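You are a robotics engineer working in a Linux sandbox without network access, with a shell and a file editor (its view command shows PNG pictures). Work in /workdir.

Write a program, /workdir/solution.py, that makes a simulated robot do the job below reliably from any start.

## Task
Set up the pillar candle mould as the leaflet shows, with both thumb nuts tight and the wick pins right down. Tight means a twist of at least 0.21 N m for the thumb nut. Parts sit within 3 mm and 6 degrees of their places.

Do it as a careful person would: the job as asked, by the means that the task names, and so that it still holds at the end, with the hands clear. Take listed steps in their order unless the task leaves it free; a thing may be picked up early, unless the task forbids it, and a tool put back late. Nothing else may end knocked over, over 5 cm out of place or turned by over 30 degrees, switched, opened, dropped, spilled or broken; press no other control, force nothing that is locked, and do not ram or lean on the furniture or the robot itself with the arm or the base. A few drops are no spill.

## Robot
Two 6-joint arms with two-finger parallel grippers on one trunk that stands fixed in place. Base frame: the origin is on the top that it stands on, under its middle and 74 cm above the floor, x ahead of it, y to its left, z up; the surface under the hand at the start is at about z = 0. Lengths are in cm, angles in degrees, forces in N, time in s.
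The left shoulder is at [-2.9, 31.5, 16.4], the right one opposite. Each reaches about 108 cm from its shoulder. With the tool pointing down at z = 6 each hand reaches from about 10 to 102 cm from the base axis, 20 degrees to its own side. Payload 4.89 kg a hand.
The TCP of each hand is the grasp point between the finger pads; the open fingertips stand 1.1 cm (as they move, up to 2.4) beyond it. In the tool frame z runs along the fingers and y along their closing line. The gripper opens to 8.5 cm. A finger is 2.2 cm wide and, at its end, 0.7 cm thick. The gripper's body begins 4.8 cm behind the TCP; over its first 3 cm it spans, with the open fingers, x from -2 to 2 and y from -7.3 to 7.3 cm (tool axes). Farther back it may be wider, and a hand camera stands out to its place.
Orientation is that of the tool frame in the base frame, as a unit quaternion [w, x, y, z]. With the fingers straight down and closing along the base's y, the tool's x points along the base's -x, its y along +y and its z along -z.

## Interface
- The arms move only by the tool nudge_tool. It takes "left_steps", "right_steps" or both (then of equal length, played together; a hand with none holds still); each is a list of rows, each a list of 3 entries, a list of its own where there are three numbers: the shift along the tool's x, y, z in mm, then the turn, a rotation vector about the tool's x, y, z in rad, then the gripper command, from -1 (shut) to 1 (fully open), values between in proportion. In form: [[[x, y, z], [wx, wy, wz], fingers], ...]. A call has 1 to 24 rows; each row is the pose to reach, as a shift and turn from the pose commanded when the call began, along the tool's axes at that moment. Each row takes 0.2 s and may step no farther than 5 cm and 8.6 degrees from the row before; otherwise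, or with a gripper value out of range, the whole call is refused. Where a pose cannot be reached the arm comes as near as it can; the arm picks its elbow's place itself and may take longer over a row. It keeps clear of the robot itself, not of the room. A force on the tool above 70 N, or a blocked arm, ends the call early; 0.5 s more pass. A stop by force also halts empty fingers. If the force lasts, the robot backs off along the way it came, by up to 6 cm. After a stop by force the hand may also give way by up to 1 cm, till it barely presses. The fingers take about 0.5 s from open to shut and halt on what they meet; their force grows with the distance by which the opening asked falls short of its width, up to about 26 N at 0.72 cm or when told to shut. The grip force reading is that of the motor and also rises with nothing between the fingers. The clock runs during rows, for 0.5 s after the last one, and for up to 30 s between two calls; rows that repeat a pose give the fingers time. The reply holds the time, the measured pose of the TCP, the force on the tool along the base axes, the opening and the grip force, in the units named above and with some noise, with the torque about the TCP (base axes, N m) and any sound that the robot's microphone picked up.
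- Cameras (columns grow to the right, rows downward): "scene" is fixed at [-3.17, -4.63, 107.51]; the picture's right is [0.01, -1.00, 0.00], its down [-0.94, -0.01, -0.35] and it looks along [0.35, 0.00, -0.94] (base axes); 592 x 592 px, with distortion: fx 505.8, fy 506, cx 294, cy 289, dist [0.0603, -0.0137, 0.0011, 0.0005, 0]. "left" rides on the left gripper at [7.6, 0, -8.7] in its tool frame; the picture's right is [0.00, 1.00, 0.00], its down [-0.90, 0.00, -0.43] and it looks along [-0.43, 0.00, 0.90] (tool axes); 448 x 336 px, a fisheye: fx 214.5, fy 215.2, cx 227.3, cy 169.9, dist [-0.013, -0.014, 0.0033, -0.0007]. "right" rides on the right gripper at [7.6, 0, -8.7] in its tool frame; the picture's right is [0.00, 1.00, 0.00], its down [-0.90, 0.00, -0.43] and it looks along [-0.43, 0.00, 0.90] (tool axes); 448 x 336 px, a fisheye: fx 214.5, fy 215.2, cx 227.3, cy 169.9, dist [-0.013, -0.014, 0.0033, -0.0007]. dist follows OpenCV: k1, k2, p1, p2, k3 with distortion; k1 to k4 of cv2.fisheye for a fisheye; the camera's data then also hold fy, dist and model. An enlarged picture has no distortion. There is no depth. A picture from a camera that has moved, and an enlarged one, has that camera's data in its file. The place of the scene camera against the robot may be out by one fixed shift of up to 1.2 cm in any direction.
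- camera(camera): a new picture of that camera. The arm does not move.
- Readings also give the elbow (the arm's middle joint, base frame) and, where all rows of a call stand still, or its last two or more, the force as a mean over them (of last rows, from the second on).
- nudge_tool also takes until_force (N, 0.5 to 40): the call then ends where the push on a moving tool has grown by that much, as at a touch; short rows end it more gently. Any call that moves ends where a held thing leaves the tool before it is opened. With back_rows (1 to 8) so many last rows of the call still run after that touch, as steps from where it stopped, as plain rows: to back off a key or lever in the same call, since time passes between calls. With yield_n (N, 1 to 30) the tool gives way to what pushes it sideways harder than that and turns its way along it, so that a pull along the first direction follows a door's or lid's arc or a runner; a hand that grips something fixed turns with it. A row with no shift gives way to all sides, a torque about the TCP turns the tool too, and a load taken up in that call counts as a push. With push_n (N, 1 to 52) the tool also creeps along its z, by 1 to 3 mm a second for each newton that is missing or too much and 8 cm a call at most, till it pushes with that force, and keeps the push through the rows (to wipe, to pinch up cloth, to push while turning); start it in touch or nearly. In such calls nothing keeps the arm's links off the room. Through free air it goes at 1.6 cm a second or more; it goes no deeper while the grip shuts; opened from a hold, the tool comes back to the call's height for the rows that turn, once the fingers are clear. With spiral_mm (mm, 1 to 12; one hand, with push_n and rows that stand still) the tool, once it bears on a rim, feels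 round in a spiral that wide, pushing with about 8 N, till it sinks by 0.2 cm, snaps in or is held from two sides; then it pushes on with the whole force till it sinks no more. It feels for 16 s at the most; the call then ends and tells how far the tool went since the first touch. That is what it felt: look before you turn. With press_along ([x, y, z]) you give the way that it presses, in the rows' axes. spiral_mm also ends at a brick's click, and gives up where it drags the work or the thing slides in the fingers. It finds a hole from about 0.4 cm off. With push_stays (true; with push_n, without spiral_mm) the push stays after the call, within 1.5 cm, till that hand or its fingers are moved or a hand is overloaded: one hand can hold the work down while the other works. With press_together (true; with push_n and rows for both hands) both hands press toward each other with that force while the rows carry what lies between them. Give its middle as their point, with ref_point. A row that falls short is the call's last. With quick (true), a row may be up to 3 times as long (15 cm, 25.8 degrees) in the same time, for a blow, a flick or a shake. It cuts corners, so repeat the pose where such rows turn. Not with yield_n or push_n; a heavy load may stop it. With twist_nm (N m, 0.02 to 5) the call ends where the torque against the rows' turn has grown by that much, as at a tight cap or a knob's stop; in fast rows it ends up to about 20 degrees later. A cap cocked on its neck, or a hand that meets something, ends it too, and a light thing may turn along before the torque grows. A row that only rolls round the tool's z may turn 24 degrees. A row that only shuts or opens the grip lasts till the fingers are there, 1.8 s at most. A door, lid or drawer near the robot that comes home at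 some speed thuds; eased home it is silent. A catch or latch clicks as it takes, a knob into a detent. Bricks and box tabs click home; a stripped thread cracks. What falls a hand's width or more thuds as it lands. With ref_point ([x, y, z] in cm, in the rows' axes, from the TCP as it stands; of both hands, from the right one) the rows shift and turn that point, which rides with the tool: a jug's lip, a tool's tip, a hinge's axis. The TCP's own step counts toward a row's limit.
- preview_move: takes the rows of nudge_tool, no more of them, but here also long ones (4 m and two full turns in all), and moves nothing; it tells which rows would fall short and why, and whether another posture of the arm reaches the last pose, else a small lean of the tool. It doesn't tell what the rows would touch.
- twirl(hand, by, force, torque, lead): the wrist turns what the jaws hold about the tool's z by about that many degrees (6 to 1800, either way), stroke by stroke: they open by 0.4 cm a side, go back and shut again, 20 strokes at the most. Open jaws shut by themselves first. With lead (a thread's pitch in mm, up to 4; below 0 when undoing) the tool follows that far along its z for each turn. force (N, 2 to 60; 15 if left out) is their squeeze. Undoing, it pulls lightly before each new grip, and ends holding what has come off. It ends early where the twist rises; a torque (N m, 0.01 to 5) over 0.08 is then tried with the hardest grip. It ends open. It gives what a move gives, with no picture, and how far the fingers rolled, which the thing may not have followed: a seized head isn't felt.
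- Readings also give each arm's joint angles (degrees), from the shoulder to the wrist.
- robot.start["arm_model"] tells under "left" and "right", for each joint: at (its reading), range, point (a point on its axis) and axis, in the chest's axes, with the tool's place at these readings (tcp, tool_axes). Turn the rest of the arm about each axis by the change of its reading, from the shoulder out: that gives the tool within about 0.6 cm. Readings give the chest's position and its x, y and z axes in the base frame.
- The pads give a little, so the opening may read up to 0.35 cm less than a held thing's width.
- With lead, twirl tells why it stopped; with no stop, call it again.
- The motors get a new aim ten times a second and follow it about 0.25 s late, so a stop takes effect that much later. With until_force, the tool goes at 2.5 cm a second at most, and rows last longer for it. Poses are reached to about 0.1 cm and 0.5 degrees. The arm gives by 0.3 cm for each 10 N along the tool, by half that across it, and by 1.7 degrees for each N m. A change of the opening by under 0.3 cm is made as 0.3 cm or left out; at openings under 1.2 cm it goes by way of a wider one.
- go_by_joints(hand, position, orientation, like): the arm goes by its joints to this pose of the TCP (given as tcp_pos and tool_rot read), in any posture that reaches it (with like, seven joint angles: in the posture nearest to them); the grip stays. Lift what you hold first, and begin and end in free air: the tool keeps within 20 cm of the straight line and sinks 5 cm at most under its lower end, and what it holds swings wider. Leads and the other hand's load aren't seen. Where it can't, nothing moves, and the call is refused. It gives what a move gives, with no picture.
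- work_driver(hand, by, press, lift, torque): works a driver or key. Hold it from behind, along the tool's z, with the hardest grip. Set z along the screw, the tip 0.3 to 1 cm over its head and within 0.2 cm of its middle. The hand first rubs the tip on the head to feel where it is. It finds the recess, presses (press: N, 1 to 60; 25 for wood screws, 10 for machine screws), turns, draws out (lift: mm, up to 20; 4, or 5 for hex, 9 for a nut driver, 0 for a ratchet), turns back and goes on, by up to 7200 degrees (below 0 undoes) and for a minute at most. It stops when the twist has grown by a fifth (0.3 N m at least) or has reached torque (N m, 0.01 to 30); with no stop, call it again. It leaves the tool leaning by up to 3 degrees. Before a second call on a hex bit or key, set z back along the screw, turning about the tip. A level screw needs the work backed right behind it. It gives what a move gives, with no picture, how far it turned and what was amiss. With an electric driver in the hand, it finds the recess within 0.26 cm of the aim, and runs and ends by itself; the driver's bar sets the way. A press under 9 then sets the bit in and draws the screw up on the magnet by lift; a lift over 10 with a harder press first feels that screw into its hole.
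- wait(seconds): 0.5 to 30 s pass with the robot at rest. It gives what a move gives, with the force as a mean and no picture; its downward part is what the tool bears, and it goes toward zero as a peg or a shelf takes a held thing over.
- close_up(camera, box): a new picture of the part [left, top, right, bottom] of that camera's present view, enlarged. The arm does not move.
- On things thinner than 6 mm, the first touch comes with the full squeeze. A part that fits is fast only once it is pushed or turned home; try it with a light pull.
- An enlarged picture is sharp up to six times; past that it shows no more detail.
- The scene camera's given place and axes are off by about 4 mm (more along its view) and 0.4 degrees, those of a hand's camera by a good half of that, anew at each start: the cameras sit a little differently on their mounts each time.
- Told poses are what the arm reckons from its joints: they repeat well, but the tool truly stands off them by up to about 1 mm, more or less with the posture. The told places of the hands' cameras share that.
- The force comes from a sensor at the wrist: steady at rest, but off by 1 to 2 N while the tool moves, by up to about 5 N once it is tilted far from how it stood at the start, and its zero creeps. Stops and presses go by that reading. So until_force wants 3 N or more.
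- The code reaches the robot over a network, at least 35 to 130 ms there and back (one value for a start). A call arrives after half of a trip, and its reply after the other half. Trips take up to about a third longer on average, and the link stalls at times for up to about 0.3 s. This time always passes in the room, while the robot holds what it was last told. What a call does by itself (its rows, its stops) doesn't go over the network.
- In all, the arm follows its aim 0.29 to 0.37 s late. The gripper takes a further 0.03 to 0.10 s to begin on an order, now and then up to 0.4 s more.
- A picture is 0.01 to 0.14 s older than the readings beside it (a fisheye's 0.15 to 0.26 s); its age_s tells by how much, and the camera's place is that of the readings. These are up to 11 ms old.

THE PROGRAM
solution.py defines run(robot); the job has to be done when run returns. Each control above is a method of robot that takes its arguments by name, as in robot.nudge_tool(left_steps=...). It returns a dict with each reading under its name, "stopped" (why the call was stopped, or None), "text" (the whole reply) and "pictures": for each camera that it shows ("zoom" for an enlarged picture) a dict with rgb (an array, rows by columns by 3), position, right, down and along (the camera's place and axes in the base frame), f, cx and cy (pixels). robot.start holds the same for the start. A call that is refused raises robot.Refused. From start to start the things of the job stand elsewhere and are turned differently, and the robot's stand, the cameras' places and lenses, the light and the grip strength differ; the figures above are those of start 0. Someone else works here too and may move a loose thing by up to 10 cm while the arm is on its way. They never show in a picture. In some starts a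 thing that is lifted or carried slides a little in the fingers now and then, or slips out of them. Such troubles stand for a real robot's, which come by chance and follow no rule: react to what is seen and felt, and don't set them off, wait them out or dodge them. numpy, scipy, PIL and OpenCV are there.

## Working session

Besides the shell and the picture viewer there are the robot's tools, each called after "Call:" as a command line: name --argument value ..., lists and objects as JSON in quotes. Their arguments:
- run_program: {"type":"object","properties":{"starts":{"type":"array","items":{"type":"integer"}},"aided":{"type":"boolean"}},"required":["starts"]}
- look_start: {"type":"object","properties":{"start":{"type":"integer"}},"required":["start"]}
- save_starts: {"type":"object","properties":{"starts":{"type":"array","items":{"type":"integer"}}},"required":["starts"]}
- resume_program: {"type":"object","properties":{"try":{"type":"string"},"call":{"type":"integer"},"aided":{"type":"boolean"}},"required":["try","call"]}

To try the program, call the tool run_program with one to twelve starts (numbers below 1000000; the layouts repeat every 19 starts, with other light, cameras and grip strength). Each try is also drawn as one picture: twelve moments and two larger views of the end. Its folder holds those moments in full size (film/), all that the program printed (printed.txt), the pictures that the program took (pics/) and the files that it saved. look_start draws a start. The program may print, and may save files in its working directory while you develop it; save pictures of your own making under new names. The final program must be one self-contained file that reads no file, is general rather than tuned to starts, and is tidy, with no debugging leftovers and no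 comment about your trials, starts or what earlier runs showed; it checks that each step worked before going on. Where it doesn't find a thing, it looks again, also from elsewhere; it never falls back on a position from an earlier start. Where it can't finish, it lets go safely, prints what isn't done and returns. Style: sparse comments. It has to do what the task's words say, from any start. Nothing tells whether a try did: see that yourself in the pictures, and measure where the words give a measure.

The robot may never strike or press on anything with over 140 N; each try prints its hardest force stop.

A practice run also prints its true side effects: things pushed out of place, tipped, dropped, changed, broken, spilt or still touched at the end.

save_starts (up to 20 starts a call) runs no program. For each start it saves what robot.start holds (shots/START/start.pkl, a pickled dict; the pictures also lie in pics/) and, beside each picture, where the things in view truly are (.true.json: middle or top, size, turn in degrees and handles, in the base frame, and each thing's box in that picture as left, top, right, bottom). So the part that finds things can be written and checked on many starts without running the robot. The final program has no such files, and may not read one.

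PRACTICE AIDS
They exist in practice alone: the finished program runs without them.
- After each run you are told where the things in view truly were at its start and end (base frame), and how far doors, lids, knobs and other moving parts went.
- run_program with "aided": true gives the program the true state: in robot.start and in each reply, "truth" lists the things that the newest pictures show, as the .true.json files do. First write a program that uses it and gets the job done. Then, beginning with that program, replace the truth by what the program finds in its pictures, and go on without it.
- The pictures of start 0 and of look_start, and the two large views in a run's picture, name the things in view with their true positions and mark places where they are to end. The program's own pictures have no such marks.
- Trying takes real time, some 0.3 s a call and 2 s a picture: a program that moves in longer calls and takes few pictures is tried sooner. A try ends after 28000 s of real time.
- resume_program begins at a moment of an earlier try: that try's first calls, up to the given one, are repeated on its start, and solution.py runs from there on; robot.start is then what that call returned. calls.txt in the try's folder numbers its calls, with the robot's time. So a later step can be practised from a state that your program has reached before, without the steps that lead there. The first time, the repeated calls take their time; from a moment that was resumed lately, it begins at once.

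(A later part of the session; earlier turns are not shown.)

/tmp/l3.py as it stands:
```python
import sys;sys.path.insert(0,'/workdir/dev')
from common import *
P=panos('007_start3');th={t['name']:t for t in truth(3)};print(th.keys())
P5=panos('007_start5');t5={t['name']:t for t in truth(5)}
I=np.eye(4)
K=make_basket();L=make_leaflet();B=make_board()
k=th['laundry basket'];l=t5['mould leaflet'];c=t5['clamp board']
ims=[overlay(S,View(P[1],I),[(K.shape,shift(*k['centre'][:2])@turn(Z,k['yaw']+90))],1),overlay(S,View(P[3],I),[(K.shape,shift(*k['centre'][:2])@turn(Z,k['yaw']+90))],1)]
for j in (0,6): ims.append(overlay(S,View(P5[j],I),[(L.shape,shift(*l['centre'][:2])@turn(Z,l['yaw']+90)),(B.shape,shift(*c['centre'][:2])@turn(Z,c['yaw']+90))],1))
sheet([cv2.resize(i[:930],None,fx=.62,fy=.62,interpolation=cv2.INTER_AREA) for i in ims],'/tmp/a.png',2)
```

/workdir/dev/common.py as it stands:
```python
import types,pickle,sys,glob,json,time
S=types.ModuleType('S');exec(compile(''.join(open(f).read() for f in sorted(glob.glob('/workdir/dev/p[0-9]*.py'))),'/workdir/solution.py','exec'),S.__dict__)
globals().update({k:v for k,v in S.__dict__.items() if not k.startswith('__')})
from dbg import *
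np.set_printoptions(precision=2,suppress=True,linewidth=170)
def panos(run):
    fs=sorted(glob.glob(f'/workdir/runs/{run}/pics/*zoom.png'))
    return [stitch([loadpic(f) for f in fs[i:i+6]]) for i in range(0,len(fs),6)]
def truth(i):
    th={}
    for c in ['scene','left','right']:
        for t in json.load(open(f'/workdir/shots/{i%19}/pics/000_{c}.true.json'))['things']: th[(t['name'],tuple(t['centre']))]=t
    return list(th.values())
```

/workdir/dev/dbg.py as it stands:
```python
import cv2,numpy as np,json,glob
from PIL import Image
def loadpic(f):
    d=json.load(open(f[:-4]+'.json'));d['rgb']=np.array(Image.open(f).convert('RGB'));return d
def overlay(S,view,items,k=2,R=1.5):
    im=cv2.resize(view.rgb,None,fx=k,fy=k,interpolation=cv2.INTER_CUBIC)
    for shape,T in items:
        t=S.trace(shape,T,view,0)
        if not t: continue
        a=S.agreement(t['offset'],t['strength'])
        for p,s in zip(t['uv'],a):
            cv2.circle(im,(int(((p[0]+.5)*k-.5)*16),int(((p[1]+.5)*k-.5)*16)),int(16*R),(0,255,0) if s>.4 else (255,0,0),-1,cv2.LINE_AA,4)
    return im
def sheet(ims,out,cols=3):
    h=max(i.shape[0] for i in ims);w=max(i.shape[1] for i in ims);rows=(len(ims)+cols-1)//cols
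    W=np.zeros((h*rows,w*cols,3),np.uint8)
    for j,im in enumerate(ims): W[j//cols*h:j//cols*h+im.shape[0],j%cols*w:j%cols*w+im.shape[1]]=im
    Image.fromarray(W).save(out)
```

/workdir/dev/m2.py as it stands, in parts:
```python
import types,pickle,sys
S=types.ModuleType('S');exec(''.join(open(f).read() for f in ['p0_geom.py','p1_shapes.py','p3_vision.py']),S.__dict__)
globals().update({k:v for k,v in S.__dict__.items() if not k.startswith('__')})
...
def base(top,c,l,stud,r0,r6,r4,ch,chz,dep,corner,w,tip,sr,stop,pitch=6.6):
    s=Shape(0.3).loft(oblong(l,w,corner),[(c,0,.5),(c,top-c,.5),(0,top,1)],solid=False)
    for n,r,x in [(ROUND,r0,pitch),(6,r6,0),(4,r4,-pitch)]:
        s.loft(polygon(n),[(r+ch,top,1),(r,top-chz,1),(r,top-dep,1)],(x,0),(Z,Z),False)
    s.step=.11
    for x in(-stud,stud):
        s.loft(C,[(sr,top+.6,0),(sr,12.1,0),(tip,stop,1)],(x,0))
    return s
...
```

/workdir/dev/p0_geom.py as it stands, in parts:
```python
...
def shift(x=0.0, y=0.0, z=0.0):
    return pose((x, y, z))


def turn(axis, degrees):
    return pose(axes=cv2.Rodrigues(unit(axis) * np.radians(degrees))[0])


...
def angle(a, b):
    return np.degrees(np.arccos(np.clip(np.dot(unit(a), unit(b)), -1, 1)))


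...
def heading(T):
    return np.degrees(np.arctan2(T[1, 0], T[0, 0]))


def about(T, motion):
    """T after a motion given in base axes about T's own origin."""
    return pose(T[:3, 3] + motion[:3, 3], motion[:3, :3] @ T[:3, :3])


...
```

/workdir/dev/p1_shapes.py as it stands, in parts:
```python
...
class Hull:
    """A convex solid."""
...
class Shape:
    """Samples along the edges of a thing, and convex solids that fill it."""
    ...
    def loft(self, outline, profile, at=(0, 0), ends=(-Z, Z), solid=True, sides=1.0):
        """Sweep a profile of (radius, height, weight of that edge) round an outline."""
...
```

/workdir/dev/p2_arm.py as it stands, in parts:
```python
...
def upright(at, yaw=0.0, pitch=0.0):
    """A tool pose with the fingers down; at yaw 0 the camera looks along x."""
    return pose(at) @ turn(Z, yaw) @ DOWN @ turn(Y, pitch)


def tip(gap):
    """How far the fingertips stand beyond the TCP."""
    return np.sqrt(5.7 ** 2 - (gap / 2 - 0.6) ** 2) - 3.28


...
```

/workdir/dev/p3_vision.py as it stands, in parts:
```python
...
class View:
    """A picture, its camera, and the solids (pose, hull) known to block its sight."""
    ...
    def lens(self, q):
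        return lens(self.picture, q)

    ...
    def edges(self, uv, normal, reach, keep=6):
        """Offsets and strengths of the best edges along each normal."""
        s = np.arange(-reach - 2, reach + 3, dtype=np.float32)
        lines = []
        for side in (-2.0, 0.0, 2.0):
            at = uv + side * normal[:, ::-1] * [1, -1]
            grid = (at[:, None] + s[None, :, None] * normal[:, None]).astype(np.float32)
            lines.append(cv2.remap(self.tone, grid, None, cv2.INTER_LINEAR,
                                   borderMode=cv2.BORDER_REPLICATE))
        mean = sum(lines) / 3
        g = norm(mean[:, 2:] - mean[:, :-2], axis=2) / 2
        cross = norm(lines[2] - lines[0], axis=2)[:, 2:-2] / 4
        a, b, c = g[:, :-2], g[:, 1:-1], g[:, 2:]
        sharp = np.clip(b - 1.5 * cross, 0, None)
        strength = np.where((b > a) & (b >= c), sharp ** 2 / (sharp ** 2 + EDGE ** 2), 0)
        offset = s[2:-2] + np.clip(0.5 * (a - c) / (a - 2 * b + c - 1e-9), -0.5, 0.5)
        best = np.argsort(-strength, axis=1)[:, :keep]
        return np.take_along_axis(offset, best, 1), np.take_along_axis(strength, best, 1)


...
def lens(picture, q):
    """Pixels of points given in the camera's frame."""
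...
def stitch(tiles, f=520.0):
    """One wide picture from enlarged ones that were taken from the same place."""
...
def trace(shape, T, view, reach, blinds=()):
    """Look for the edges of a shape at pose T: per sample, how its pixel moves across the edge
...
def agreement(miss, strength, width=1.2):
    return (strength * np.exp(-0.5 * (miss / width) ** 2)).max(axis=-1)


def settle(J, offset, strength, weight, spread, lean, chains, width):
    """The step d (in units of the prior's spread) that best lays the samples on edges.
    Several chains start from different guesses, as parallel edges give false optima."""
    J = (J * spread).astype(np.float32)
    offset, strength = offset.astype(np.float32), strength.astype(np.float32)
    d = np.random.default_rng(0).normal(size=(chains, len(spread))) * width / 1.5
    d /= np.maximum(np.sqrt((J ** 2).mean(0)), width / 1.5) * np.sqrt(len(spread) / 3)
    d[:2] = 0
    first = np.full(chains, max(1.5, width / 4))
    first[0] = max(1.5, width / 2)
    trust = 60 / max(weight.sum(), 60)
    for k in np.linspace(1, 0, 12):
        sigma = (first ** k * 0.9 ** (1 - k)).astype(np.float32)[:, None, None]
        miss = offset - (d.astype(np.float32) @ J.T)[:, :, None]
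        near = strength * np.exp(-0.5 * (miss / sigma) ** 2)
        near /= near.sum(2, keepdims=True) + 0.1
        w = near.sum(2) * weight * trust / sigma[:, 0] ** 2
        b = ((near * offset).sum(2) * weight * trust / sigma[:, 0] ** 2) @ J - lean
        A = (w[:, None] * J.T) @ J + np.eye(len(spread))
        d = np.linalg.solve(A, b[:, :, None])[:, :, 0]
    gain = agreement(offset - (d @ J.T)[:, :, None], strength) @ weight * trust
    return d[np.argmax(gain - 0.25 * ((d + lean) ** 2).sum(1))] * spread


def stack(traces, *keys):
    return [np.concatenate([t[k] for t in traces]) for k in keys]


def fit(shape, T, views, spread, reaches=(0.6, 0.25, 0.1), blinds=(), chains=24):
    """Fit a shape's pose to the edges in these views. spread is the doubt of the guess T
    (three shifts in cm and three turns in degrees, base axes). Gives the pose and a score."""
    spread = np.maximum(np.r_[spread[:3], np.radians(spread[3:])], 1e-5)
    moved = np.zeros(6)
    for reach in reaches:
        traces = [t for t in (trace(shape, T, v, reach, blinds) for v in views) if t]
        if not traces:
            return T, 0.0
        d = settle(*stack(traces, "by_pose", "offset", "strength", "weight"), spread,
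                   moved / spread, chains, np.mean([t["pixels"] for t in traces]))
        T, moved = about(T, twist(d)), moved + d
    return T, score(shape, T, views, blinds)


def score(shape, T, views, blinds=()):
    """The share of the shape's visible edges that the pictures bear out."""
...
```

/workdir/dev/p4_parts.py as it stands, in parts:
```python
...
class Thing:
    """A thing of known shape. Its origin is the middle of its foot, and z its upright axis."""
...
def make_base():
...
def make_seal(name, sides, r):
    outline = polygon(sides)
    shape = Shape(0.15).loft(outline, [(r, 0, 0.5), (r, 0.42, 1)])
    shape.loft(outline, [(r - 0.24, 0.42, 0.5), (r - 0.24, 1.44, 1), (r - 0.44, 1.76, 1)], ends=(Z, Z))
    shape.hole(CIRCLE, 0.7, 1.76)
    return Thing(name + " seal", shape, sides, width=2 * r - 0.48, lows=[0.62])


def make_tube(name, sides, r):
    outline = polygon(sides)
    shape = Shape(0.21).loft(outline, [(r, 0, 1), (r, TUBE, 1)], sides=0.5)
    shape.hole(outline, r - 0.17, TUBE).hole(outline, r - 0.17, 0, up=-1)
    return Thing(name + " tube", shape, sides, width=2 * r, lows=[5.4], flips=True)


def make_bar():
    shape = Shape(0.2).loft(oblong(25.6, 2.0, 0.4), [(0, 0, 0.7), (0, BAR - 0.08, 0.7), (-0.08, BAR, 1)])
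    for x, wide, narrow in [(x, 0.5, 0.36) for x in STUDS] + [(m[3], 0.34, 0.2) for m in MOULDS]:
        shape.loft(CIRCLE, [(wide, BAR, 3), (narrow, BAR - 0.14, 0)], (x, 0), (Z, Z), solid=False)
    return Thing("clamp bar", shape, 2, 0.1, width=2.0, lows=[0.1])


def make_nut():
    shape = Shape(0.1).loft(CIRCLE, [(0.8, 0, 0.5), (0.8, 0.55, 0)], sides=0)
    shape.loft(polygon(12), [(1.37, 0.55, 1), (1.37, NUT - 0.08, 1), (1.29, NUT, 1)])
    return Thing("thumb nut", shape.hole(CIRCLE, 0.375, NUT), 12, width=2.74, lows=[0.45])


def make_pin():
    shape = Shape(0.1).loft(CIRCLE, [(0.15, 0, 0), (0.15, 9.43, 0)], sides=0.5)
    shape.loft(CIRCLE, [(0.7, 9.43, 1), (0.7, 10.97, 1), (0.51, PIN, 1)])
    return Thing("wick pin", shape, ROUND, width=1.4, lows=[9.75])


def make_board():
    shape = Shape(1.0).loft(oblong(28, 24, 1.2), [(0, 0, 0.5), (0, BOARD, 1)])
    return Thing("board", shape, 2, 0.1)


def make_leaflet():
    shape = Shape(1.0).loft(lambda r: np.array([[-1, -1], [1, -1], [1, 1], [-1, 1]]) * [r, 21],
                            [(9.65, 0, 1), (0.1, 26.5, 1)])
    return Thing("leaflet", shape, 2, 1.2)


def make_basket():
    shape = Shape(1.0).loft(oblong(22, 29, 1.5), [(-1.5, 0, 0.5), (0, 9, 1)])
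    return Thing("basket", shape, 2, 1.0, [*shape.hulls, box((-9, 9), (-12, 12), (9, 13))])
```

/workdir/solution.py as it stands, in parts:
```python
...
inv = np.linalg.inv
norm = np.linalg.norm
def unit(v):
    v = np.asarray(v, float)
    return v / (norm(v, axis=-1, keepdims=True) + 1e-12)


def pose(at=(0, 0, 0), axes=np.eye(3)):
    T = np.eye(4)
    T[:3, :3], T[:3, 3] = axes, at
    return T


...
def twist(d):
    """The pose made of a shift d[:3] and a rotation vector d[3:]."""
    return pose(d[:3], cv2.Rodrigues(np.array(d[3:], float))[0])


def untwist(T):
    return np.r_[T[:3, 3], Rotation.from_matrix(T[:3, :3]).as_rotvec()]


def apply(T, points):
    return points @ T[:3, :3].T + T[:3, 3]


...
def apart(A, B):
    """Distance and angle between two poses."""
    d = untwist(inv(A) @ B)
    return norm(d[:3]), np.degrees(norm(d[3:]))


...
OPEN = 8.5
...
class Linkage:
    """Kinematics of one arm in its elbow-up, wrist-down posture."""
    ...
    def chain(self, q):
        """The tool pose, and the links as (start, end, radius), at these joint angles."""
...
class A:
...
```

View /tmp/a.png

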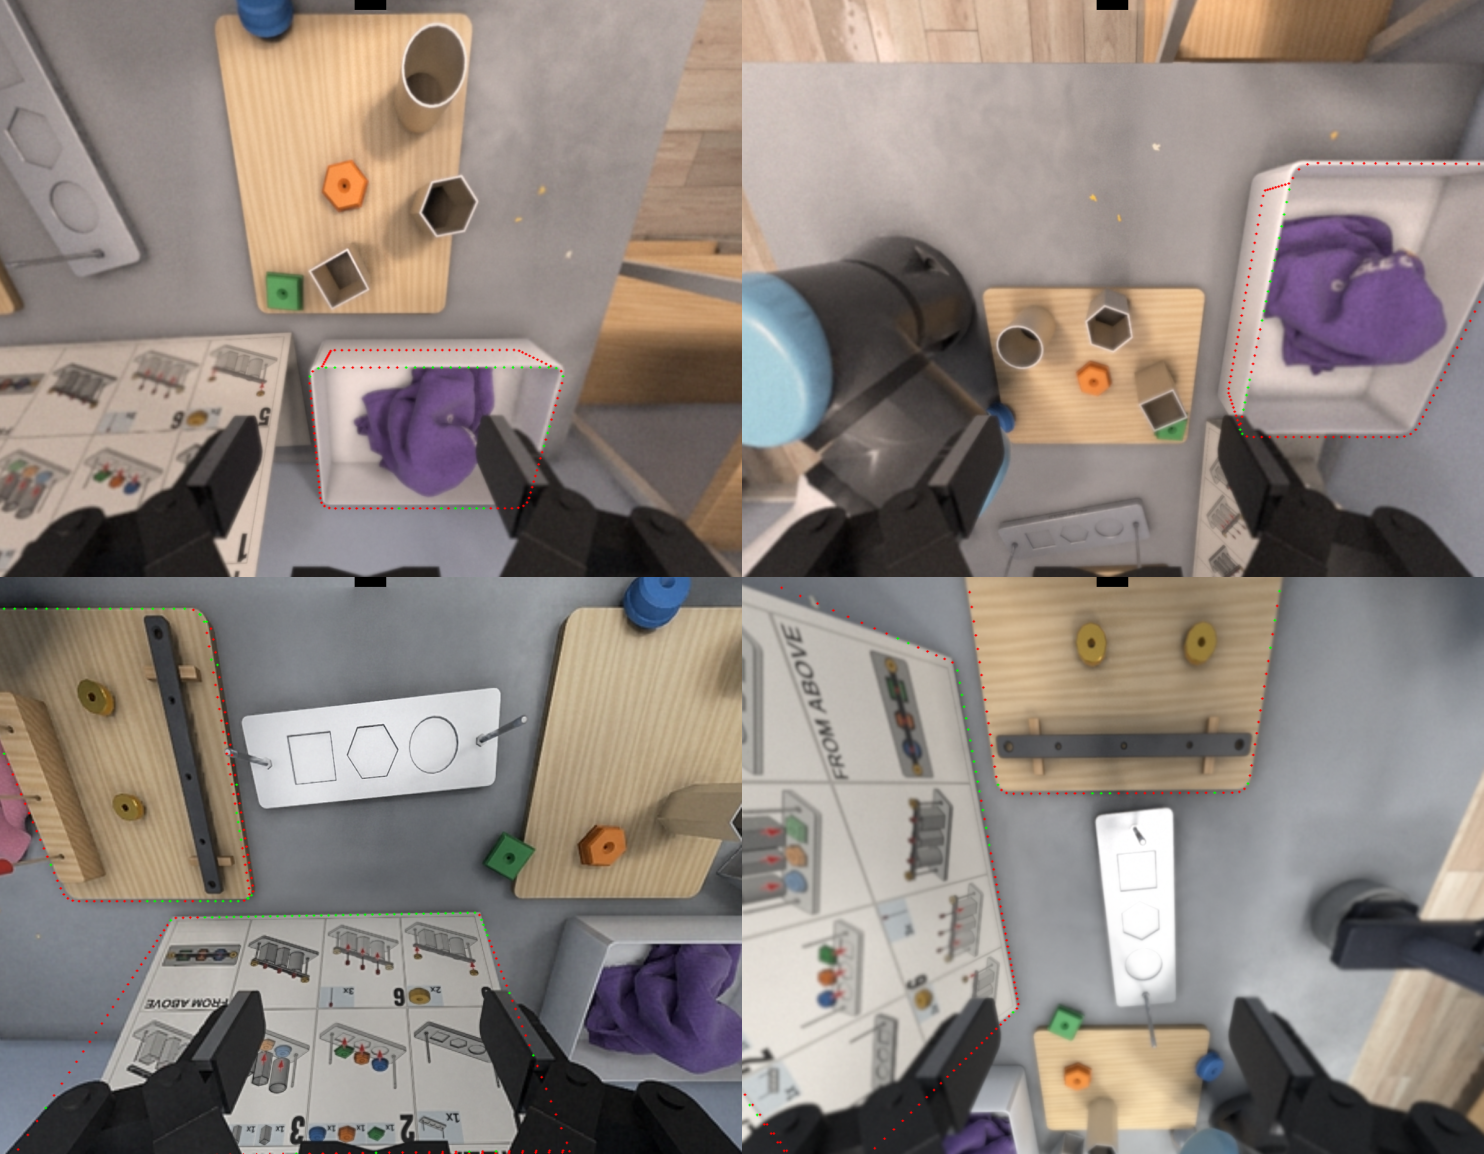

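```bash
cd /workdir/dev; python3 - <<'E'
s=open('p4_parts.py').read()
s=s.replace('''    shape = Shape(1.0).loft(lambda r: np.array([[-1, -1], [1, -1], [1, 1], [-1, 1]]) * [r, 21],
                            [(9.65, 0, 1), (0.1, 26.5, 1)])
    return Thing("leaflet", shape, 2, 1.2)''','''    shape = Shape(1.0).loft(lambda x: np.array([[x, -21], [9.65, -21], [9.65, 21], [x, 21]]),
                            [(-9.65, 0, 1), (4.3, 26.5, 1)])
    return Thing("leaflet", shape, 1, 1.2)''')
s=s.replace("[(-1.5, 0, 0.5), (0, 9, 1)]","[(0, 0, 0.5), (0, 9, 1)]")
open('p4_parts.py','w').write(s)
E
cat > p5_motion.py <<'E'


# ---------------------------------------------------------------- moving

class Mishap(Exception):
    """A step went wrong in a way that another attempt may mend."""


BALL = unit([p for p in product((-1, 0, 1), repeat=3) if any(p)]) * 1.08
FIXTURES = [(np.eye(4), box((-50, 150), (-150, 150), (-10, 0)), 0.1),       # table
            (np.eye(4), box((70, 80), (-150, 150), (0, 150)), 1.0),         # wall
            (np.eye(4), box((-5, 9), (-5, 5), (0, 25)), 1.0),               # camera pole
            (np.eye(4), box((-3, 3), (-3, 3), (0, 150)), 1.0)]


def between(A, B, step=1.0):
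    """Poses along the straight way from A to B, without A."""
    distance, degrees = apart(A, B)
    d = untwist(inv(A) @ B)
    count = int(max(distance, degrees / 3) / step) + 1
    return [A @ twist(d * k / count) for k in range(1, count + 1)]


def beads(links):
    """Balls (centre, radius) that cover these links."""
    return np.vstack([np.c_[np.linspace(a, b, round(norm(b - a) / 4) + 2),
                            np.full(round(norm(b - a) / 4) + 2, r)] for a, b, r in links])


def separation(hull, frames, halves):
    """A lower bound of the distance from a hull to each box (frame, half sizes)."""
    axes, centres = frames[:, :3, :3], frames[:, :3, 3]
    reach = (np.abs(hull.normals @ axes) * halves[:, None]).sum(2)
    local = (hull.points - centres[:, None]) @ axes
    return np.maximum((centres @ hull.normals.T + hull.offsets - reach).max(1),
                      (np.maximum(local.min(1), -local.max(1)) - halves).max(1))


class Arm:
    def __init__(self, robot, side):
        self.robot, self.side = robot, side
        self.linkage = Linkage(robot.start, side)
        self.mount = np.eye(4)      # the hand camera's true pose in its told one
        self.eye = inv(self.read(robot.start).tool) @ View(robot.start["pictures"][side], self.mount).told
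        self.opening = OPEN
        self.load = None            # the thing that is held
        self.grip = None            # its pose in the tool frame

    def read(self, reply):
        w, *v = reply[self.side + "_tool_rot"]
        self.tool = pose(reply[self.side + "_tcp_pos"], Rotation.from_quat([*v, w]).as_matrix())
        self.q = np.delete(reply[self.side + "_joint angles"], 2)
        self.gap = reply[self.side + "_finger_gap"]
        self.force = np.array(reply[self.side + "_contact_force"])
        self.stopped, self.text = reply["stopped"], reply["text"]
        return self

    def hand(self, gap=None):
        return hand(round(float(np.clip(self.gap if gap is None else gap, 0, OPEN)), 1))

    def solids(self):
        links = self.linkage.chain(self.q)[1]
        return ([(np.eye(4), Hull(np.vstack([a + r * BALL, b + r * BALL])), 2.0) for a, b, r in links]
                + [(self.tool, h, 2.0) for h in self.hand()])

    def clearance(self, path, solids, gap=None, load=None):
        """The least room that the arm, with a load (thing, grip), has along these tool poses."""
        joints = [self.linkage.joints(T) for T in path]
        if any(q is None for q in joints):
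            return -np.inf
        pieces = [(np.eye(4), h) for h in self.hand(gap)] + ([(load[1], load[0].bounds)] if load else [])
        frames = np.array(path)[:, None] @ np.array([T @ pose(h.centre) for T, h in pieces])
        halves = np.array([h.half for _, h in pieces])
        least, balls = 5.0, []
        for q, boxes in zip(joints[::-3], frames[::-3]):
            links = self.linkage.chain(q)[1]
            own = beads([links[0], (*links[1][:2], 6.5), links[2], links[4]])
            local = (own[:, :3] - boxes[:, None, :3, 3]) @ boxes[:, :3, :3]
            room = norm(np.maximum(np.abs(local) - halves[:, None], 0), axis=2) - own[:, 3]
            least = min(least, room.min() - 1.5)
            balls.append(beads(links[1:]))
        balls = np.vstack(balls)
        frames, halves = frames.reshape(-1, 4, 4), np.tile(halves, (len(path), 1))
        for T, hull, margin in solids:
            back = inv(T)
            points = apply(back, balls[:, :3])
            near = norm(points - hull.centre, axis=1) - balls[:, 3] < norm(hull.half) + 2
            if near.any():
                least = min(least, (hull.distance(points[near]) - balls[near, 3]).min() - max(margin, 0.5))
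            centres = apply(back, frames[:, :3, 3])
            near = (np.abs(centres - hull.centre) - hull.half).max(1) - norm(halves, axis=1) < margin + 2
            if near.any():
                least = min(least, separation(hull, back @ frames[near], halves[near]).min() - margin)
        return least

    def swing(self, A, B):
        """Poses on a straight line from A to B, turned as the joints would turn them."""
        a, b = self.linkage.joints(A), self.linkage.joints(B)
        if a is None or b is None or apart(A, B)[1] < 30 and abs(a[5] - b[5]) < 170:
            return between(A, B)
        count = int(max(apart(A, B)[0], np.abs(a - b).max() / 2)) + 1
        start = A @ inv(self.linkage.chain(a)[0])
        return [pose(A[:3, 3] + k * (B[:3, 3] - A[:3, 3]), self.linkage.chain(a + k * (b - a))[0][:3, :3])
                for k in np.arange(1, count + 1) / count]

    def play(self, rows, **options):
        """Send the tool through these poses, one to a row."""
        fingers = float(np.clip(2 * self.opening / OPEN - 1, -1, 1))
        for i in range(0, len(rows), 24):
            steps = [untwist(inv(self.tool) @ T) for T in rows[i:i + 24]]
            steps = [[(d[:3] * 10).tolist(), d[3:].tolist(), fingers] for d in steps]
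            self.read(self.robot.nudge_tool(**{self.side + "_steps": steps}, **options))
            if self.stopped:
                break
        return self.stopped

    def follow(self, path, pace=3.5):
        """Go along a fine path, starting and ending gently."""
        rows, last, stride = [], self.tool, 1.0
        for i, T in enumerate(path):
            ahead = apart(last, path[i + 1]) if i + 1 < len(path) else (np.inf, 0)
            if max(ahead[0], ahead[1] / 2) > min(stride, pace, 1 + 0.5 * (len(path) - i)):
                rows.append(T)
                last, stride = T, stride + 1.0
        if self.play(rows):
            raise Mishap(f"the {self.side} arm {self.stopped}")

    def go(self, T, pace=3.5):
        self.follow(between(self.tool, T), pace)

    def feel(self, T, force=6.0, step=0.25):
        """Go slowly toward T; tells whether something was touched."""
        return bool(self.play(between(self.tool, T, step), until_force=force))

    def press(self, direction, force, rows=6, **options):
        along = (self.tool[:3, :3].T @ direction).tolist()
        self.play([self.tool] * rows, push_n=force, press_along=along, **options)

    def fingers(self, opening):
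        self.opening = min(opening, OPEN)
        self.play([self.tool] * 2)

    def rest(self):
        self.read(self.robot.wait(seconds=0.5))

    def view(self, picture):
        body = [(self.tool, h) for h in self.hand()[:-2]]
        return View(picture, self.mount, body)

    def zoom(self, left, top, size):
        left, top = int(np.clip(left, 0, 448 - size)), int(np.clip(top, 0, 336 - size))
        reply = self.robot.close_up(camera=self.side, box=[left, top, left + int(size), top + int(size)])
        return reply["pictures"]["zoom"]

    def panorama(self):
        self.rest()
        return self.view(stitch([self.zoom(x, y, 160) for y in (0, 130) for x in (10, 144, 278)]))

    def look(self, points, least=80):
        """An enlarged view that holds these points."""
        camera = self.tool @ self.eye @ self.mount
        uv = lens(self.robot.start["pictures"][self.side], apply(inv(camera), points))
        size = np.clip(1.15 * np.ptp(uv, axis=0).max() + 10, least, 240)
        return self.view(self.zoom(*((uv.min(0) + uv.max(0) - size) / 2), size))
E
sed -i '/start = A @ inv(self.linkage.chain(a)\[0\])/d' p5_motion.py
cat > build.sh <<'E'
#!/bin/bash
# build.sh [extra files...]
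cd /workdir/dev; cat p[0-9]*.py "$@" > ../solution.py; python3 -m py_compile ../solution.py
E
chmod +x build.sh; python3 /tmp/l3.py; python3 - <<'E'
import pickle
s=pickle.load(open('/workdir/shots/0/start.pkl','rb'))
print({k:v for k,v in s['pictures']['left'].items() if k!='rgb'})
E
```

```text
dict_keys(['mould base', 'round seal', 'round mould tube', 'wick pin', 'hexagonal seal', 'hexagonal mould tube', 'square seal', 'square mould tube', 'clamp bar', 'thumb nut', 'purple t-shirt', 'laundry basket', 'napkin'])
{'position': array([31.07, -3.25, 42.39]), 'right': array([-0.0018,  1.    , -0.0015]), 'down': array([0.9026, 0.0022, 0.4304]), 'along': array([ 4.304e-01, -5.000e-04, -9.026e-01]), 'f': 214.5, 'cx': 227.3, 'cy': 169.9, 'fy': 215.2, 'dist': array([-0.013 , -0.014 ,  0.0033, -0.0007]), 'model': 'fisheye', 'age_s': 0.196}
```

View /tmp/a.png

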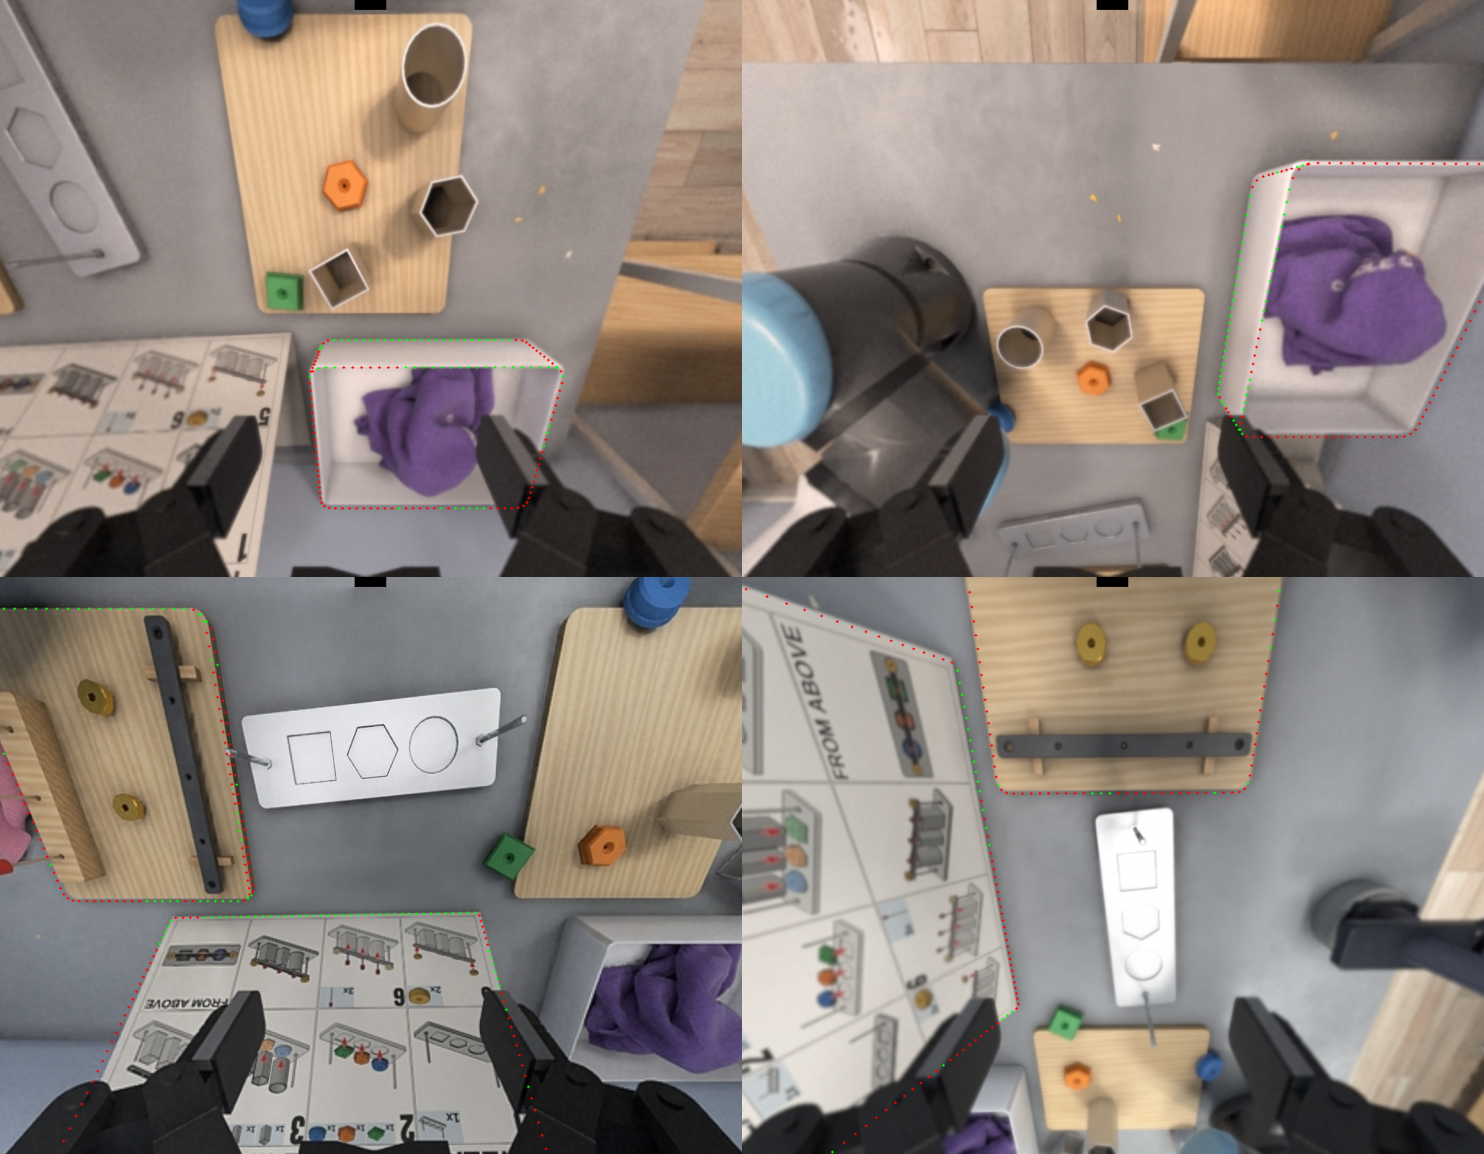

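```bash
cd /workdir/dev; python3 - <<'E'
s=open('p3_vision.py').read()
s=s.replace('''def fit(shape, T, views, spread, reaches=(0.6, 0.25, 0.1), blinds=(), chains=24):
    """Fit a shape's pose to the edges in these views. spread is the doubt of the guess T
    (three shifts in cm and three turns in degrees, base axes). Gives the pose and a score."""
    spread = np.maximum(np.r_[spread[:3], np.radians(spread[3:])], 1e-5)
    moved = np.zeros(6)
''','''def fit(shape, T, views, spread, reaches=(0.6, 0.25, 0.1), blinds=(), axes=np.eye(3)):
    """Fit a shape's pose to the edges in these views. spread is the doubt of the guess T:
    three shifts and three turns along the given axes. Gives the pose and a score."""
    spread = np.maximum(np.r_[spread[:3], np.radians(spread[3:])], 1e-5)
    frame, moved = np.kron(np.eye(2), axes), np.zeros(6)
''')
s=s.replace('''        d = settle(*stack(traces, "by_pose", "offset", "strength", "weight"), spread,
                   moved / spread, chains, np.mean([t["pixels"] for t in traces]))
        T, moved = about(T, twist(d)), moved + d
    return T, score(shape, T, views, blinds)
''','''        d = settle(stack(traces, "by_pose")[0] @ frame, traces, spread, moved)
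        T, moved = about(T, twist(frame @ d)), moved + d
    return T, score(shape, T, views, blinds)


def fit_mount(shape, T, views, blinds):
    """Fit a shape that stands on the table together with the mount that these views share."""
    spread = np.r_[0.5, 0.5, 0.03, np.radians([0.1, 0.1, 1.5]), 0.3, 0.3, 0.3, np.radians([0.3] * 3)]
    mount, moved = views[0].mount, np.zeros(12)
    for reach in (0.8, 0.5, 0.25, 0.1, 0.1):
        traces = [t for t in (trace(shape, T, v, reach, blinds) for v in views) if t]
        if not traces:
            break
        d = settle(np.hstack(stack(traces, "by_pose", "by_mount")), traces, spread, moved)
        T, mount, moved = about(T, twist(d[:6])), mount @ twist(d[6:]), moved + d
        for view in views:
            view.mount = mount
    return T, mount, min(score(shape, T, [v], blinds) for v in views)
''')
s=s.replace('''def settle(J, offset, strength, weight, spread, lean, chains, width):
    """The step d (in units of the prior's spread) that best lays the samples on edges.
    Several chains start from different guesses, as parallel edges give false optima."""
''','''def settle(J, traces, spread, moved, chains=24):
    """The step that best lays the samples on edges, under a prior of this spread.
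    Several chains start from different guesses, as parallel edges give false optima."""
    offset, strength, weight = stack(traces, "offset", "strength", "weight")
    width, lean = np.mean([t["pixels"] for t in traces]), moved / spread
''')
open('p3_vision.py','w').write(s)

s=open('p5_motion.py').read()
i=s.index('    def zoom(self')
s=s[:i]+'''    def tiles(self, low, high, size):
        """One view of this part of the picture, made of enlarged squares."""
        spots = [np.linspace(a, b - size, int(np.ceil((b - a - size) / (0.86 * size))) + 1) if b - a > size
                 else [np.clip((a + b - size) / 2, 0, n - size)] for a, b, n in zip(low, high, PICTURE)]
        boxes = [[int(x), int(y), int(x) + size, int(y) + size] for y in spots[1] for x in spots[0]]
        zooms = [self.robot.close_up(camera=self.side, box=b)["pictures"]["zoom"] for b in boxes]
        return View(stitch(zooms) if len(zooms) > 1 else zooms[0], self.mount,
                    [(self.tool, h) for h in self.hand()[:-2]])

    def panorama(self):
        self.rest()
        return self.tiles((10, 0), (438, 290), 160)

    def look(self, thing, T, border=0.8):
        """An enlarged view of a thing that is expected at pose T."""
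        corners = thing.bounds.centre + (thing.bounds.half + border) * list(product((-1, 1), repeat=3))
        points = np.vstack([np.linspace(a, b, 5) for a, b in product(corners, corners)])
        uv = lens(self.lens, apply(inv(self.tool @ self.eye @ self.mount) @ T, points))
        low, high = [end.clip((20, 0), (428, 290)) for end in (uv.min(0), uv.max(0))]
        return self.tiles(low, high, int(np.clip(max(high - low) + 1, 80, 170)))
'''
s=s.replace('''        self.eye = inv(self.read(robot.start).tool) @ View(robot.start["pictures"][side], self.mount).told
''','''        self.lens = robot.start["pictures"][side]
        self.eye = inv(self.read(robot.start).tool) @ View(self.lens, self.mount).told
''')
s=s.replace('''    def view(self, picture):
        body = [(self.tool, h) for h in self.hand()[:-2]]
        return View(picture, self.mount, body)

''','')
s=s.replace("BALL = ","PICTURE = (448, 336)\nBALL = ")
open('p5_motion.py','w').write(s)
E
cat > p7_bench.py <<'E'


# ---------------------------------------------------------------- handling

HOVER = 6.0     # how far the hand stands off a grip while it looks
PLAY = 1.2      # how much wider than a thing the fingers open


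def grip_for(thing, pitch, low):
    """The thing's pose in the tool frame when the fingertips come down to this height on it."""
    corner = 0.9 * np.clip(pitch / 30, -1, 1)
    rise = (1.1 - abs(corner)) * np.sin(np.radians(abs(pitch)))
    return inv(upright((0, 0, low + rise), 0, pitch) @ shift(corner, 0, -tip(thing.width)))


class Bench:
    """What stands where, and the ways to move among it."""

    def __init__(self, robot):
        self.arms = self.left, self.right = Arm(robot, "left"), Arm(robot, "right")
        self.base, self.bar = make_base(), make_bar()
        self.seals = [make_seal(*m[:3]) for m in MOULDS]
        self.tubes = [make_tube(*m[:3]) for m in MOULDS]
        self.nuts = [make_nut() for _ in STUDS]
        self.pins = [make_pin() for _ in MOULDS]
        self.boards = [make_board(), make_board()]
        self.props = [*self.boards, make_leaflet(), make_basket()]
        self.parts = [*self.seals, *self.tubes, self.bar, *self.nuts, *self.pins]

    def other(self, arm):
        return self.right if arm is self.left else self.left

    def known(self, but=()):
        return [t for t in (self.base, *self.parts, *self.props) if t.pose is not None and t not in but]

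    def blinds(self, *but):
        return [(t.pose, h) for t in self.known(but) for h in t.shape.hulls or t.hulls]

    def solids(self, arm, *but):
        things = [(t.pose, h, t.margin) for t in self.known((arm.load, *but)) for h in t.hulls]
        return FIXTURES + things + (self.other(arm).solids() if arm else [])

    def route(self, arm, B):
        """A free way to the tool pose B, as low as may be."""
        A, solids = arm.tool, self.solids(arm)
        load = arm.load and (arm.load, arm.grip)
        need = min(0.7, *(arm.clearance([T], solids, load=load) - 0.05 for T in (A, B)))
        if need < -50:
            return None
        home = upright(arm.linkage.shoulder * [1, 0.4, 0] + [28, 0, 0])
        for detour in (False, True):
            for lift in (0, 2, 4, 7, 10, 14, 19, 25):
                level = min(A[2, 3], B[2, 3]) + lift
                ends = [shift(z=max(0, level - T[2, 3])) @ T for T in (A, B)]
                stops = [A, ends[0], *[shift(z=level) @ home] * detour, ends[1], B]
                path = [T for P, Q in zip(stops, stops[1:]) for T in arm.swing(P, Q)]
                if arm.clearance(path, solids, load=load) >= need:
                    return path
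        return None

    def travel(self, arm, B):
        path = self.route(arm, B)
        if path is None:
            raise Mishap(f"no free way for the {arm.side} arm")
        arm.follow(path, 2.5 if arm.load else 4.0)

    def ease(self, arm, thing, T, grip, solids, back):
        """How good a tool pose is for taking or leaving a thing at T; below zero it isn't free."""
        tool = T @ inv(grip)
        way = [tool @ shift(z=-k) for k in np.arange(0, back + 0.5)] + [shift(z=3) @ tool]
        room = arm.clearance(way, solids, thing.width + PLAY)
        return min(room, arm.clearance([tool], solids, thing.width)) if room >= 0 else room

    def best(self, arm, thing, places, grip, tries=40):
        """Of these poses of a thing, the one where the hand does best with this grip."""
        options = []
        for T in places:
            tool = T @ inv(grip)
            q = arm.linkage.joints(tool)
            if q is not None and tool[2, 2] < -0.45:
                options.append((angle(tool[:3, 2], -Z) / 20 + (abs(q[5]) / 150) ** 2, T))
        solids, found = self.solids(arm, thing), (np.inf, None)
        for cost, T in sorted(options, key=lambda o: o[0])[:tries]:
            if cost > found[0]:
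                break
            room = self.ease(arm, thing, T, grip, solids, HOVER)
            if room >= 0:
                found = min(found, (cost + 0.3 / (room + 0.15), T), key=lambda o: o[0])
        return found

    def watch(self, arm, thing, spread, reaches=(0.6, 0.25, 0.1), axes=np.eye(3), but=()):
        """Look at a thing where it is expected; gives its pose and the score of the fit."""
        view = arm.look(thing, thing.pose, reaches[0] + 0.2)
        T, quality = fit(thing.shape, thing.pose, [view], spread, reaches, self.blinds(thing, *but), axes)
        note('watch', self, arm, thing, view, T, quality)
        return T, quality

    def calibrate(self, arm):
        """Find how the hand camera sits, from views of the base with the wrist rolled."""
        at = np.r_[self.base.pose[:2, 3].clip((24, -12), (36, 12)), 24]
        views = []
        for yaw in (0, 100, -100) if arm is self.left else (0, -100, 100):
            self.travel(arm, upright(at, yaw))
            arm.rest()
            views.append(arm.look(self.base, self.base.pose))
        T, mount, quality = fit_mount(self.base.shape, self.base.pose, views, self.blinds(self.base))
        note('mount', self, arm, self.base, views, T, quality)
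        if quality < 0.35:
            raise Mishap("the base isn't where it was")
        self.base.pose, arm.mount = T, mount
E
cat > x_aid.py <<'E'


# ---- dev only
import pickle, time, os
from PIL import Image
np.set_printoptions(precision=2, suppress=True, linewidth=170)
LOG = dict(n=0, truth=None, t=0)
def things_of(r):
    t = r.get('truth')
    return (t['things'] if isinstance(t, dict) else t) or []
class Spy:
    def __init__(s, robot):
        s.r = robot; s.start = robot.start; s.Refused = robot.Refused; s.calls = 0
    def __getattr__(s, name):
        def f(**k):
            r = getattr(s.r, name)(**k); s.calls += 1; LOG['call'] = s.calls
            if 'truth' in r: LOG['truth'] = things_of(r)
            LOG['t'] = r.get('t', LOG['t'])
            if name in ('twirl',) or r.get('stopped') or 'push_n' in k or 'twist_nm' in k:
                say('   ', name, {a: b for a, b in k.items() if 'steps' not in a and a != 'press_along'}, '->', r.get('stopped'), '|', r['text'].split('\nt:')[0][:400].replace('\n', ' ') if name == 'twirl' or 'spiral_mm' in k else '', r.get('sound', ''), r.get('sounds', ''))
            return r
        return f
def say(*a):
    with open('log.txt', 'a') as f: print(f"[{LOG.get('call')} {LOG['t']:.0f}s]", *a, file=f)
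def show(T): return f"({T[0,3]:.2f},{T[1,3]:.2f},{T[2,3]:.2f}) yaw {heading(T):.1f} tilt {angle(T[:3,2],Z):.1f}"
def note(what, bench, arm, thing, view, T, q):
    LOG['n'] += 1
    views = view if isinstance(view, list) else [view]
    tr = [t for t in (LOG['truth'] or []) if 'centre' in t and thing.name.split()[0] in t['name'] and thing.name.split()[-1] in t['name']]
    mid = apply(T, thing.bounds.centre)
    e = min((mid - t['centre'] for t in tr), key=norm) if tr else ''
    say(f"#{LOG['n']}", what, arm.side, thing.name, show(T), f'q={q:.2f}', 'moved', np.array(apart(thing.pose, T)) if thing.pose is not None else '', 'err', e,
        ('mount', untwist(views[0].mount) * [1, 1, 1, 57, 57, 57]) if what == 'mount' else '')
    for j, v in enumerate(views):
        im = np.ascontiguousarray(v.rgb.copy()); t = trace(thing.shape, T, v, 0, bench.blinds(thing))
        if t:
            for p, s in zip(t['uv'], agreement(t['offset'], t['strength'])):
                cv2.circle(im, (int(p[0] * 16), int(p[1] * 16)), 18, (0, 255, 0) if s > .4 else (255, 0, 0), -1, cv2.LINE_AA, 4)
        Image.fromarray(im).save(f"v{LOG['n']:03d}_{j}.jpg", quality=85)
def from_truth(b, start):
    import json
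    th = {}
    for c in ['scene', 'left', 'right']:
        for t in json.load(open(f'/workdir/shots/{start}/pics/000_{c}.true.json'))['things']:
            if 'centre' in t: th[(t['name'], tuple(t['centre']))] = t
    for t in th.values():
        name = t['name'].replace(' mould tube', ' tube')
        if 'board' in name: name = 'board'
        name = {'mould leaflet': 'leaflet', 'laundry basket': 'basket'}.get(name, name)
        for k in (b.base, *b.parts, *b.props):
            if k.name == name and k.pose is None:
                yaw = t['yaw'] + (180 if k is b.base else 90 if k in b.props else 0)
                k.pose = pose(t['centre']) @ turn(Z, yaw) @ pose(-k.bounds.centre)
                if k in b.props: k.pose[2, 3] = 0
                break
E
cat > x6.py <<'E'
def run(robot):
    robot = Spy(robot)
    b = Bench(robot); from_truth(b, 0)
    L, R = b.arms
    b.travel(R, upright((32, -42, 34)))
    b.calibrate(L)
    # repeatability of small moves
    A = L.tool
    for d in [(0,0,-3),(.05,0,0),(.05,0,0),(0,.1,0),(0,-.03,0),(-.2,0,0),(0,0,1),(0,0,0)]:
        T = shift(*d) @ L.tool; L.go(T); e1 = untwist(inv(T) @ L.tool) * [1,1,1,57,57,57]; L.rest()
        say(d, e1, untwist(inv(T) @ L.tool) * [1,1,1,57,57,57])
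    def take(arm, thing):
        grip = grip_for(thing, 0, thing.lows[0])
        cost, T = b.best(arm, thing, [thing.pose @ S for S in thing.twins], grip)
        thing.pose = T; say('take', thing.name, cost)
        arm.opening = thing.width + PLAY
        b.travel(arm, T @ inv(grip) @ shift(z=-HOVER)); arm.rest()
        thing.pose, q = b.watch(arm, thing, (.4,.4,.2,2,2,5 if thing.fold < 20 else 0))
        thing.pose = shift(*thing.pose[:3,3]) @ turn(Z, heading(thing.pose))
        arm.go(thing.pose @ inv(grip) @ shift(z=-3))
        arm.feel(thing.pose @ inv(grip)); arm.rest()
        thing.pose, q = b.watch(arm, thing, (.2,.2,.1,1,1,2 if thing.fold < 20 else 0))
        arm.go(shift(*thing.pose[:3,3]) @ turn(Z, heading(thing.pose)) @ inv(grip))
        arm.fingers(0); say('gap', arm.gap, arm.force)
        arm.load, arm.grip = thing, grip
        arm.go(shift(z=3) @ arm.tool, 1.5)
    def inhand(arm):
        thing = arm.load; thing.pose = arm.tool @ arm.grip
        thing.pose, q = b.watch(arm, thing, (.3,.1,.3,1.5,4,1.5 if thing.fold < 20 else 0), axes=arm.tool[:3,:3])
        g = inv(arm.tool) @ thing.pose
        say('   grip change', untwist(inv(arm.grip) @ g) * [1,1,1,57,57,57]); arm.grip = g
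    def put(arm, thing, ref, seat, entry, force):
        grip = arm.grip
        cost, T = b.best(arm, thing, [ref.pose @ seat @ S for S in thing.twins[:thing.fold]], grip)
        seat = inv(ref.pose) @ T; say('put', thing.name, cost)
        b.travel(arm, shift(z=entry + 2) @ T @ inv(grip))
        for h in (entry + .4, entry + .3):
            arm.rest(); inhand(arm)
            ref.pose, q = b.watch(arm, ref, (.3,.3,.1,.2,.2,1))
            arm.go(shift(z=h) @ ref.pose @ seat @ inv(arm.grip))
        arm.rest(); say('off', (arm.tool @ arm.grip - ref.pose @ seat)[:3,3], arm.force)
        arm.feel(shift(z=-.4) @ ref.pose @ seat @ inv(arm.grip))
        say('felt', (arm.tool @ arm.grip - ref.pose @ seat)[:3,3], arm.force)
        if force:
            arm.press(-Z, force)
            say('pressed', (arm.tool @ arm.grip - ref.pose @ seat)[:3,3], arm.force)
        return seat
    def leave(arm, ref, seat):
        thing = arm.load
        arm.fingers(thing.width + PLAY); say('opened', arm.tool[:3,3], arm.force); arm.load = None
        arm.go(shift(z=5) @ arm.tool, 1.5); arm.rest()
        thing.pose = ref.pose @ seat
        thing.pose, q = b.watch(arm, thing, (.2,.2,.3,3,3,3))
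    for thing, m in zip(b.seals, MOULDS):
        take(L, thing); leave(L, b.base, put(L, thing, b.base, shift(m[3], 0, PLATE - RECESS), RECESS, 15))
    for thing, m in zip(b.tubes, MOULDS):
        take(L, thing); leave(L, b.base, put(L, thing, b.base, shift(m[3], 0, RIM - TUBE), 1.4, 15))
    b.travel(L, upright((34, 46, 34)))
    b.calibrate(R)
    take(R, b.bar); leave(R, b.base, put(R, b.bar, b.base, shift(0, 0, RIM), STUD - RIM, 8))
    thing = b.nuts[0]
    take(R, thing); seat = put(R, thing, b.base, shift(STUDS[0], 0, RIM + BAR), 1.5, 0)
    say('ready to twirl')
    pickle.dump(dict(poses=[t.pose for t in (b.base, *b.parts, *b.props)], mounts=[a.mount for a in b.arms]), open('state.pkl', 'wb'))
E
./build.sh x_aid.py x6.py; cat > /tmp/t.py <<'E'
import sys;sys.path.insert(0,'/workdir/dev')
from common import *
for p in (0,20,45,-45):
    s=make_tube('round',36,2.5);T=inv(grip_for(s,p,5.4));t=tip(5.0)
    print(p,apply(T,np.array([[1.1,0,t],[-1.1,0,t],[0,0,0]])).ravel())
E
python3 /tmp/t.py
```

```text
0 [-1.1   0.    5.4   1.1   0.    5.4   0.    0.    7.49]
20 [-1.6   0.    6.15  0.47  0.    5.4   0.15  0.    7.74]
45 [-1.41  0.    6.96  0.14  0.    5.4   0.84  0.    7.66]
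-45 [-0.14  0.    5.4   1.41  0.    6.96 -0.84  0.    7.66]
```

Call:
run_program --starts '[0]' --aided true

```text
start 0: the program crashed; ended at 36 s after 36 calls; force stops 0; side effects: none; picture: runs/009_start0/film.png
truly, at the start (base frame, cm): mould base middle [33.0, -1.2, 6.2], turned 141.0 degrees; round seal middle [24.1, 29.5, 2.3], turned 164.0 degrees; round mould tube middle [18.4, 17.1, 4.3], turned 43.0 degrees; wick pin middle [31.7, -34.9, 7.2], turned -90.0 degrees; hexagonal seal middle [47.6, 40.6, 2.3], turned 97.0 degrees; hexagonal mould tube middle [35.7, 32.2, 5.7], turned 149.0 degrees; wick pin middle [37.7, -34.9, 7.2], turned -90.0 degrees; square seal middle [46.3, 31.3, 2.3], turned -116.0 degrees; square mould tube middle [36.2, 41.0, 5.7], turned 164.0 degrees; wick pin middle [43.7, -34.9, 7.2], turned -90.0 degrees; clamp bar middle [35.8, -19.5, 3.0], turned 0.0 degrees; thumb nut middle [26.5, -30.4, 2.2], turned 149.0 degrees; thumb nut middle [38.8, -27.5, 2.2], turned 90.0 degrees; napkin middle [35.8, -51.8, 1.6], its own corners [[33.5, -56.1, 0.1], [28.0, -50.7, 0.4], [31.8, -40.6, 2.8], [45.5, -58.1, 0.1]], 34% lying open; clamp board middle [35.8, -27.5, 2.5], turned -90.0 degrees; mould leaflet middle [62.2, -1.9, 13.3], turned -91.0 degrees
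truly, at the end (base frame, cm): mould base middle [33.0, -1.2, 6.2], turned 141.0 degrees; round seal middle [24.1, 29.5, 2.3], turned 164.0 degrees; round mould tube middle [18.4, 17.1, 4.3], turned 43.0 degrees; wick pin middle [31.7, -34.9, 7.2], turned -90.0 degrees; hexagonal seal middle [47.6, 40.6, 2.3], turned 97.0 degrees; hexagonal mould tube middle [35.7, 32.2, 5.7], turned 149.0 degrees; wick pin middle [37.7, -34.9, 7.2], turned -90.0 degrees; square seal middle [46.3, 31.3, 2.3], turned -116.0 degrees; square mould tube middle [36.2, 41.0, 5.7], turned 164.0 degrees; wick pin middle [43.7, -34.9, 7.2], turned -90.0 degrees; clamp bar middle [35.8, -19.5, 3.0], turned 0.0 degrees; thumb nut middle [26.5, -30.4, 2.2], turned 149.0 degrees; thumb nut middle [38.8, -27.5, 2.2], turned 90.0 degrees; mould leaflet middle [62.2, -1.9, 13.3], turned -91.0 degrees; napkin middle [35.8, -51.8, 1.6], its own corners [[33.5, -56.1, 0.1], [28.0, -50.7, 0.4], [31.8, -40.6, 2.8], [45.5, -58.1, 0.1]], 34% lying open; clamp board middle [35.8, -27.5, 2.5], turned -90.0 degrees
Traceback (most recent call last):
  File "solution.py", line 932, in run
    take(L, thing); leave(L, b.base, put(L, thing, b.base, shift(m[3], 0, PLATE - RECESS), RECESS, 15))
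    ~~~~^^^^^^^^^^
  File "solution.py", line 894, in take
    b.travel(arm, T @ inv(grip) @ shift(z=-HOVER)); arm.rest()
                  ~~^~~~~~~~~~~
ValueError: matmul: Input operand 0 does not have enough dimensions (has 0, gufunc core with signature (n?,k),(k,m?)->(n?,m?) requires 1)
```

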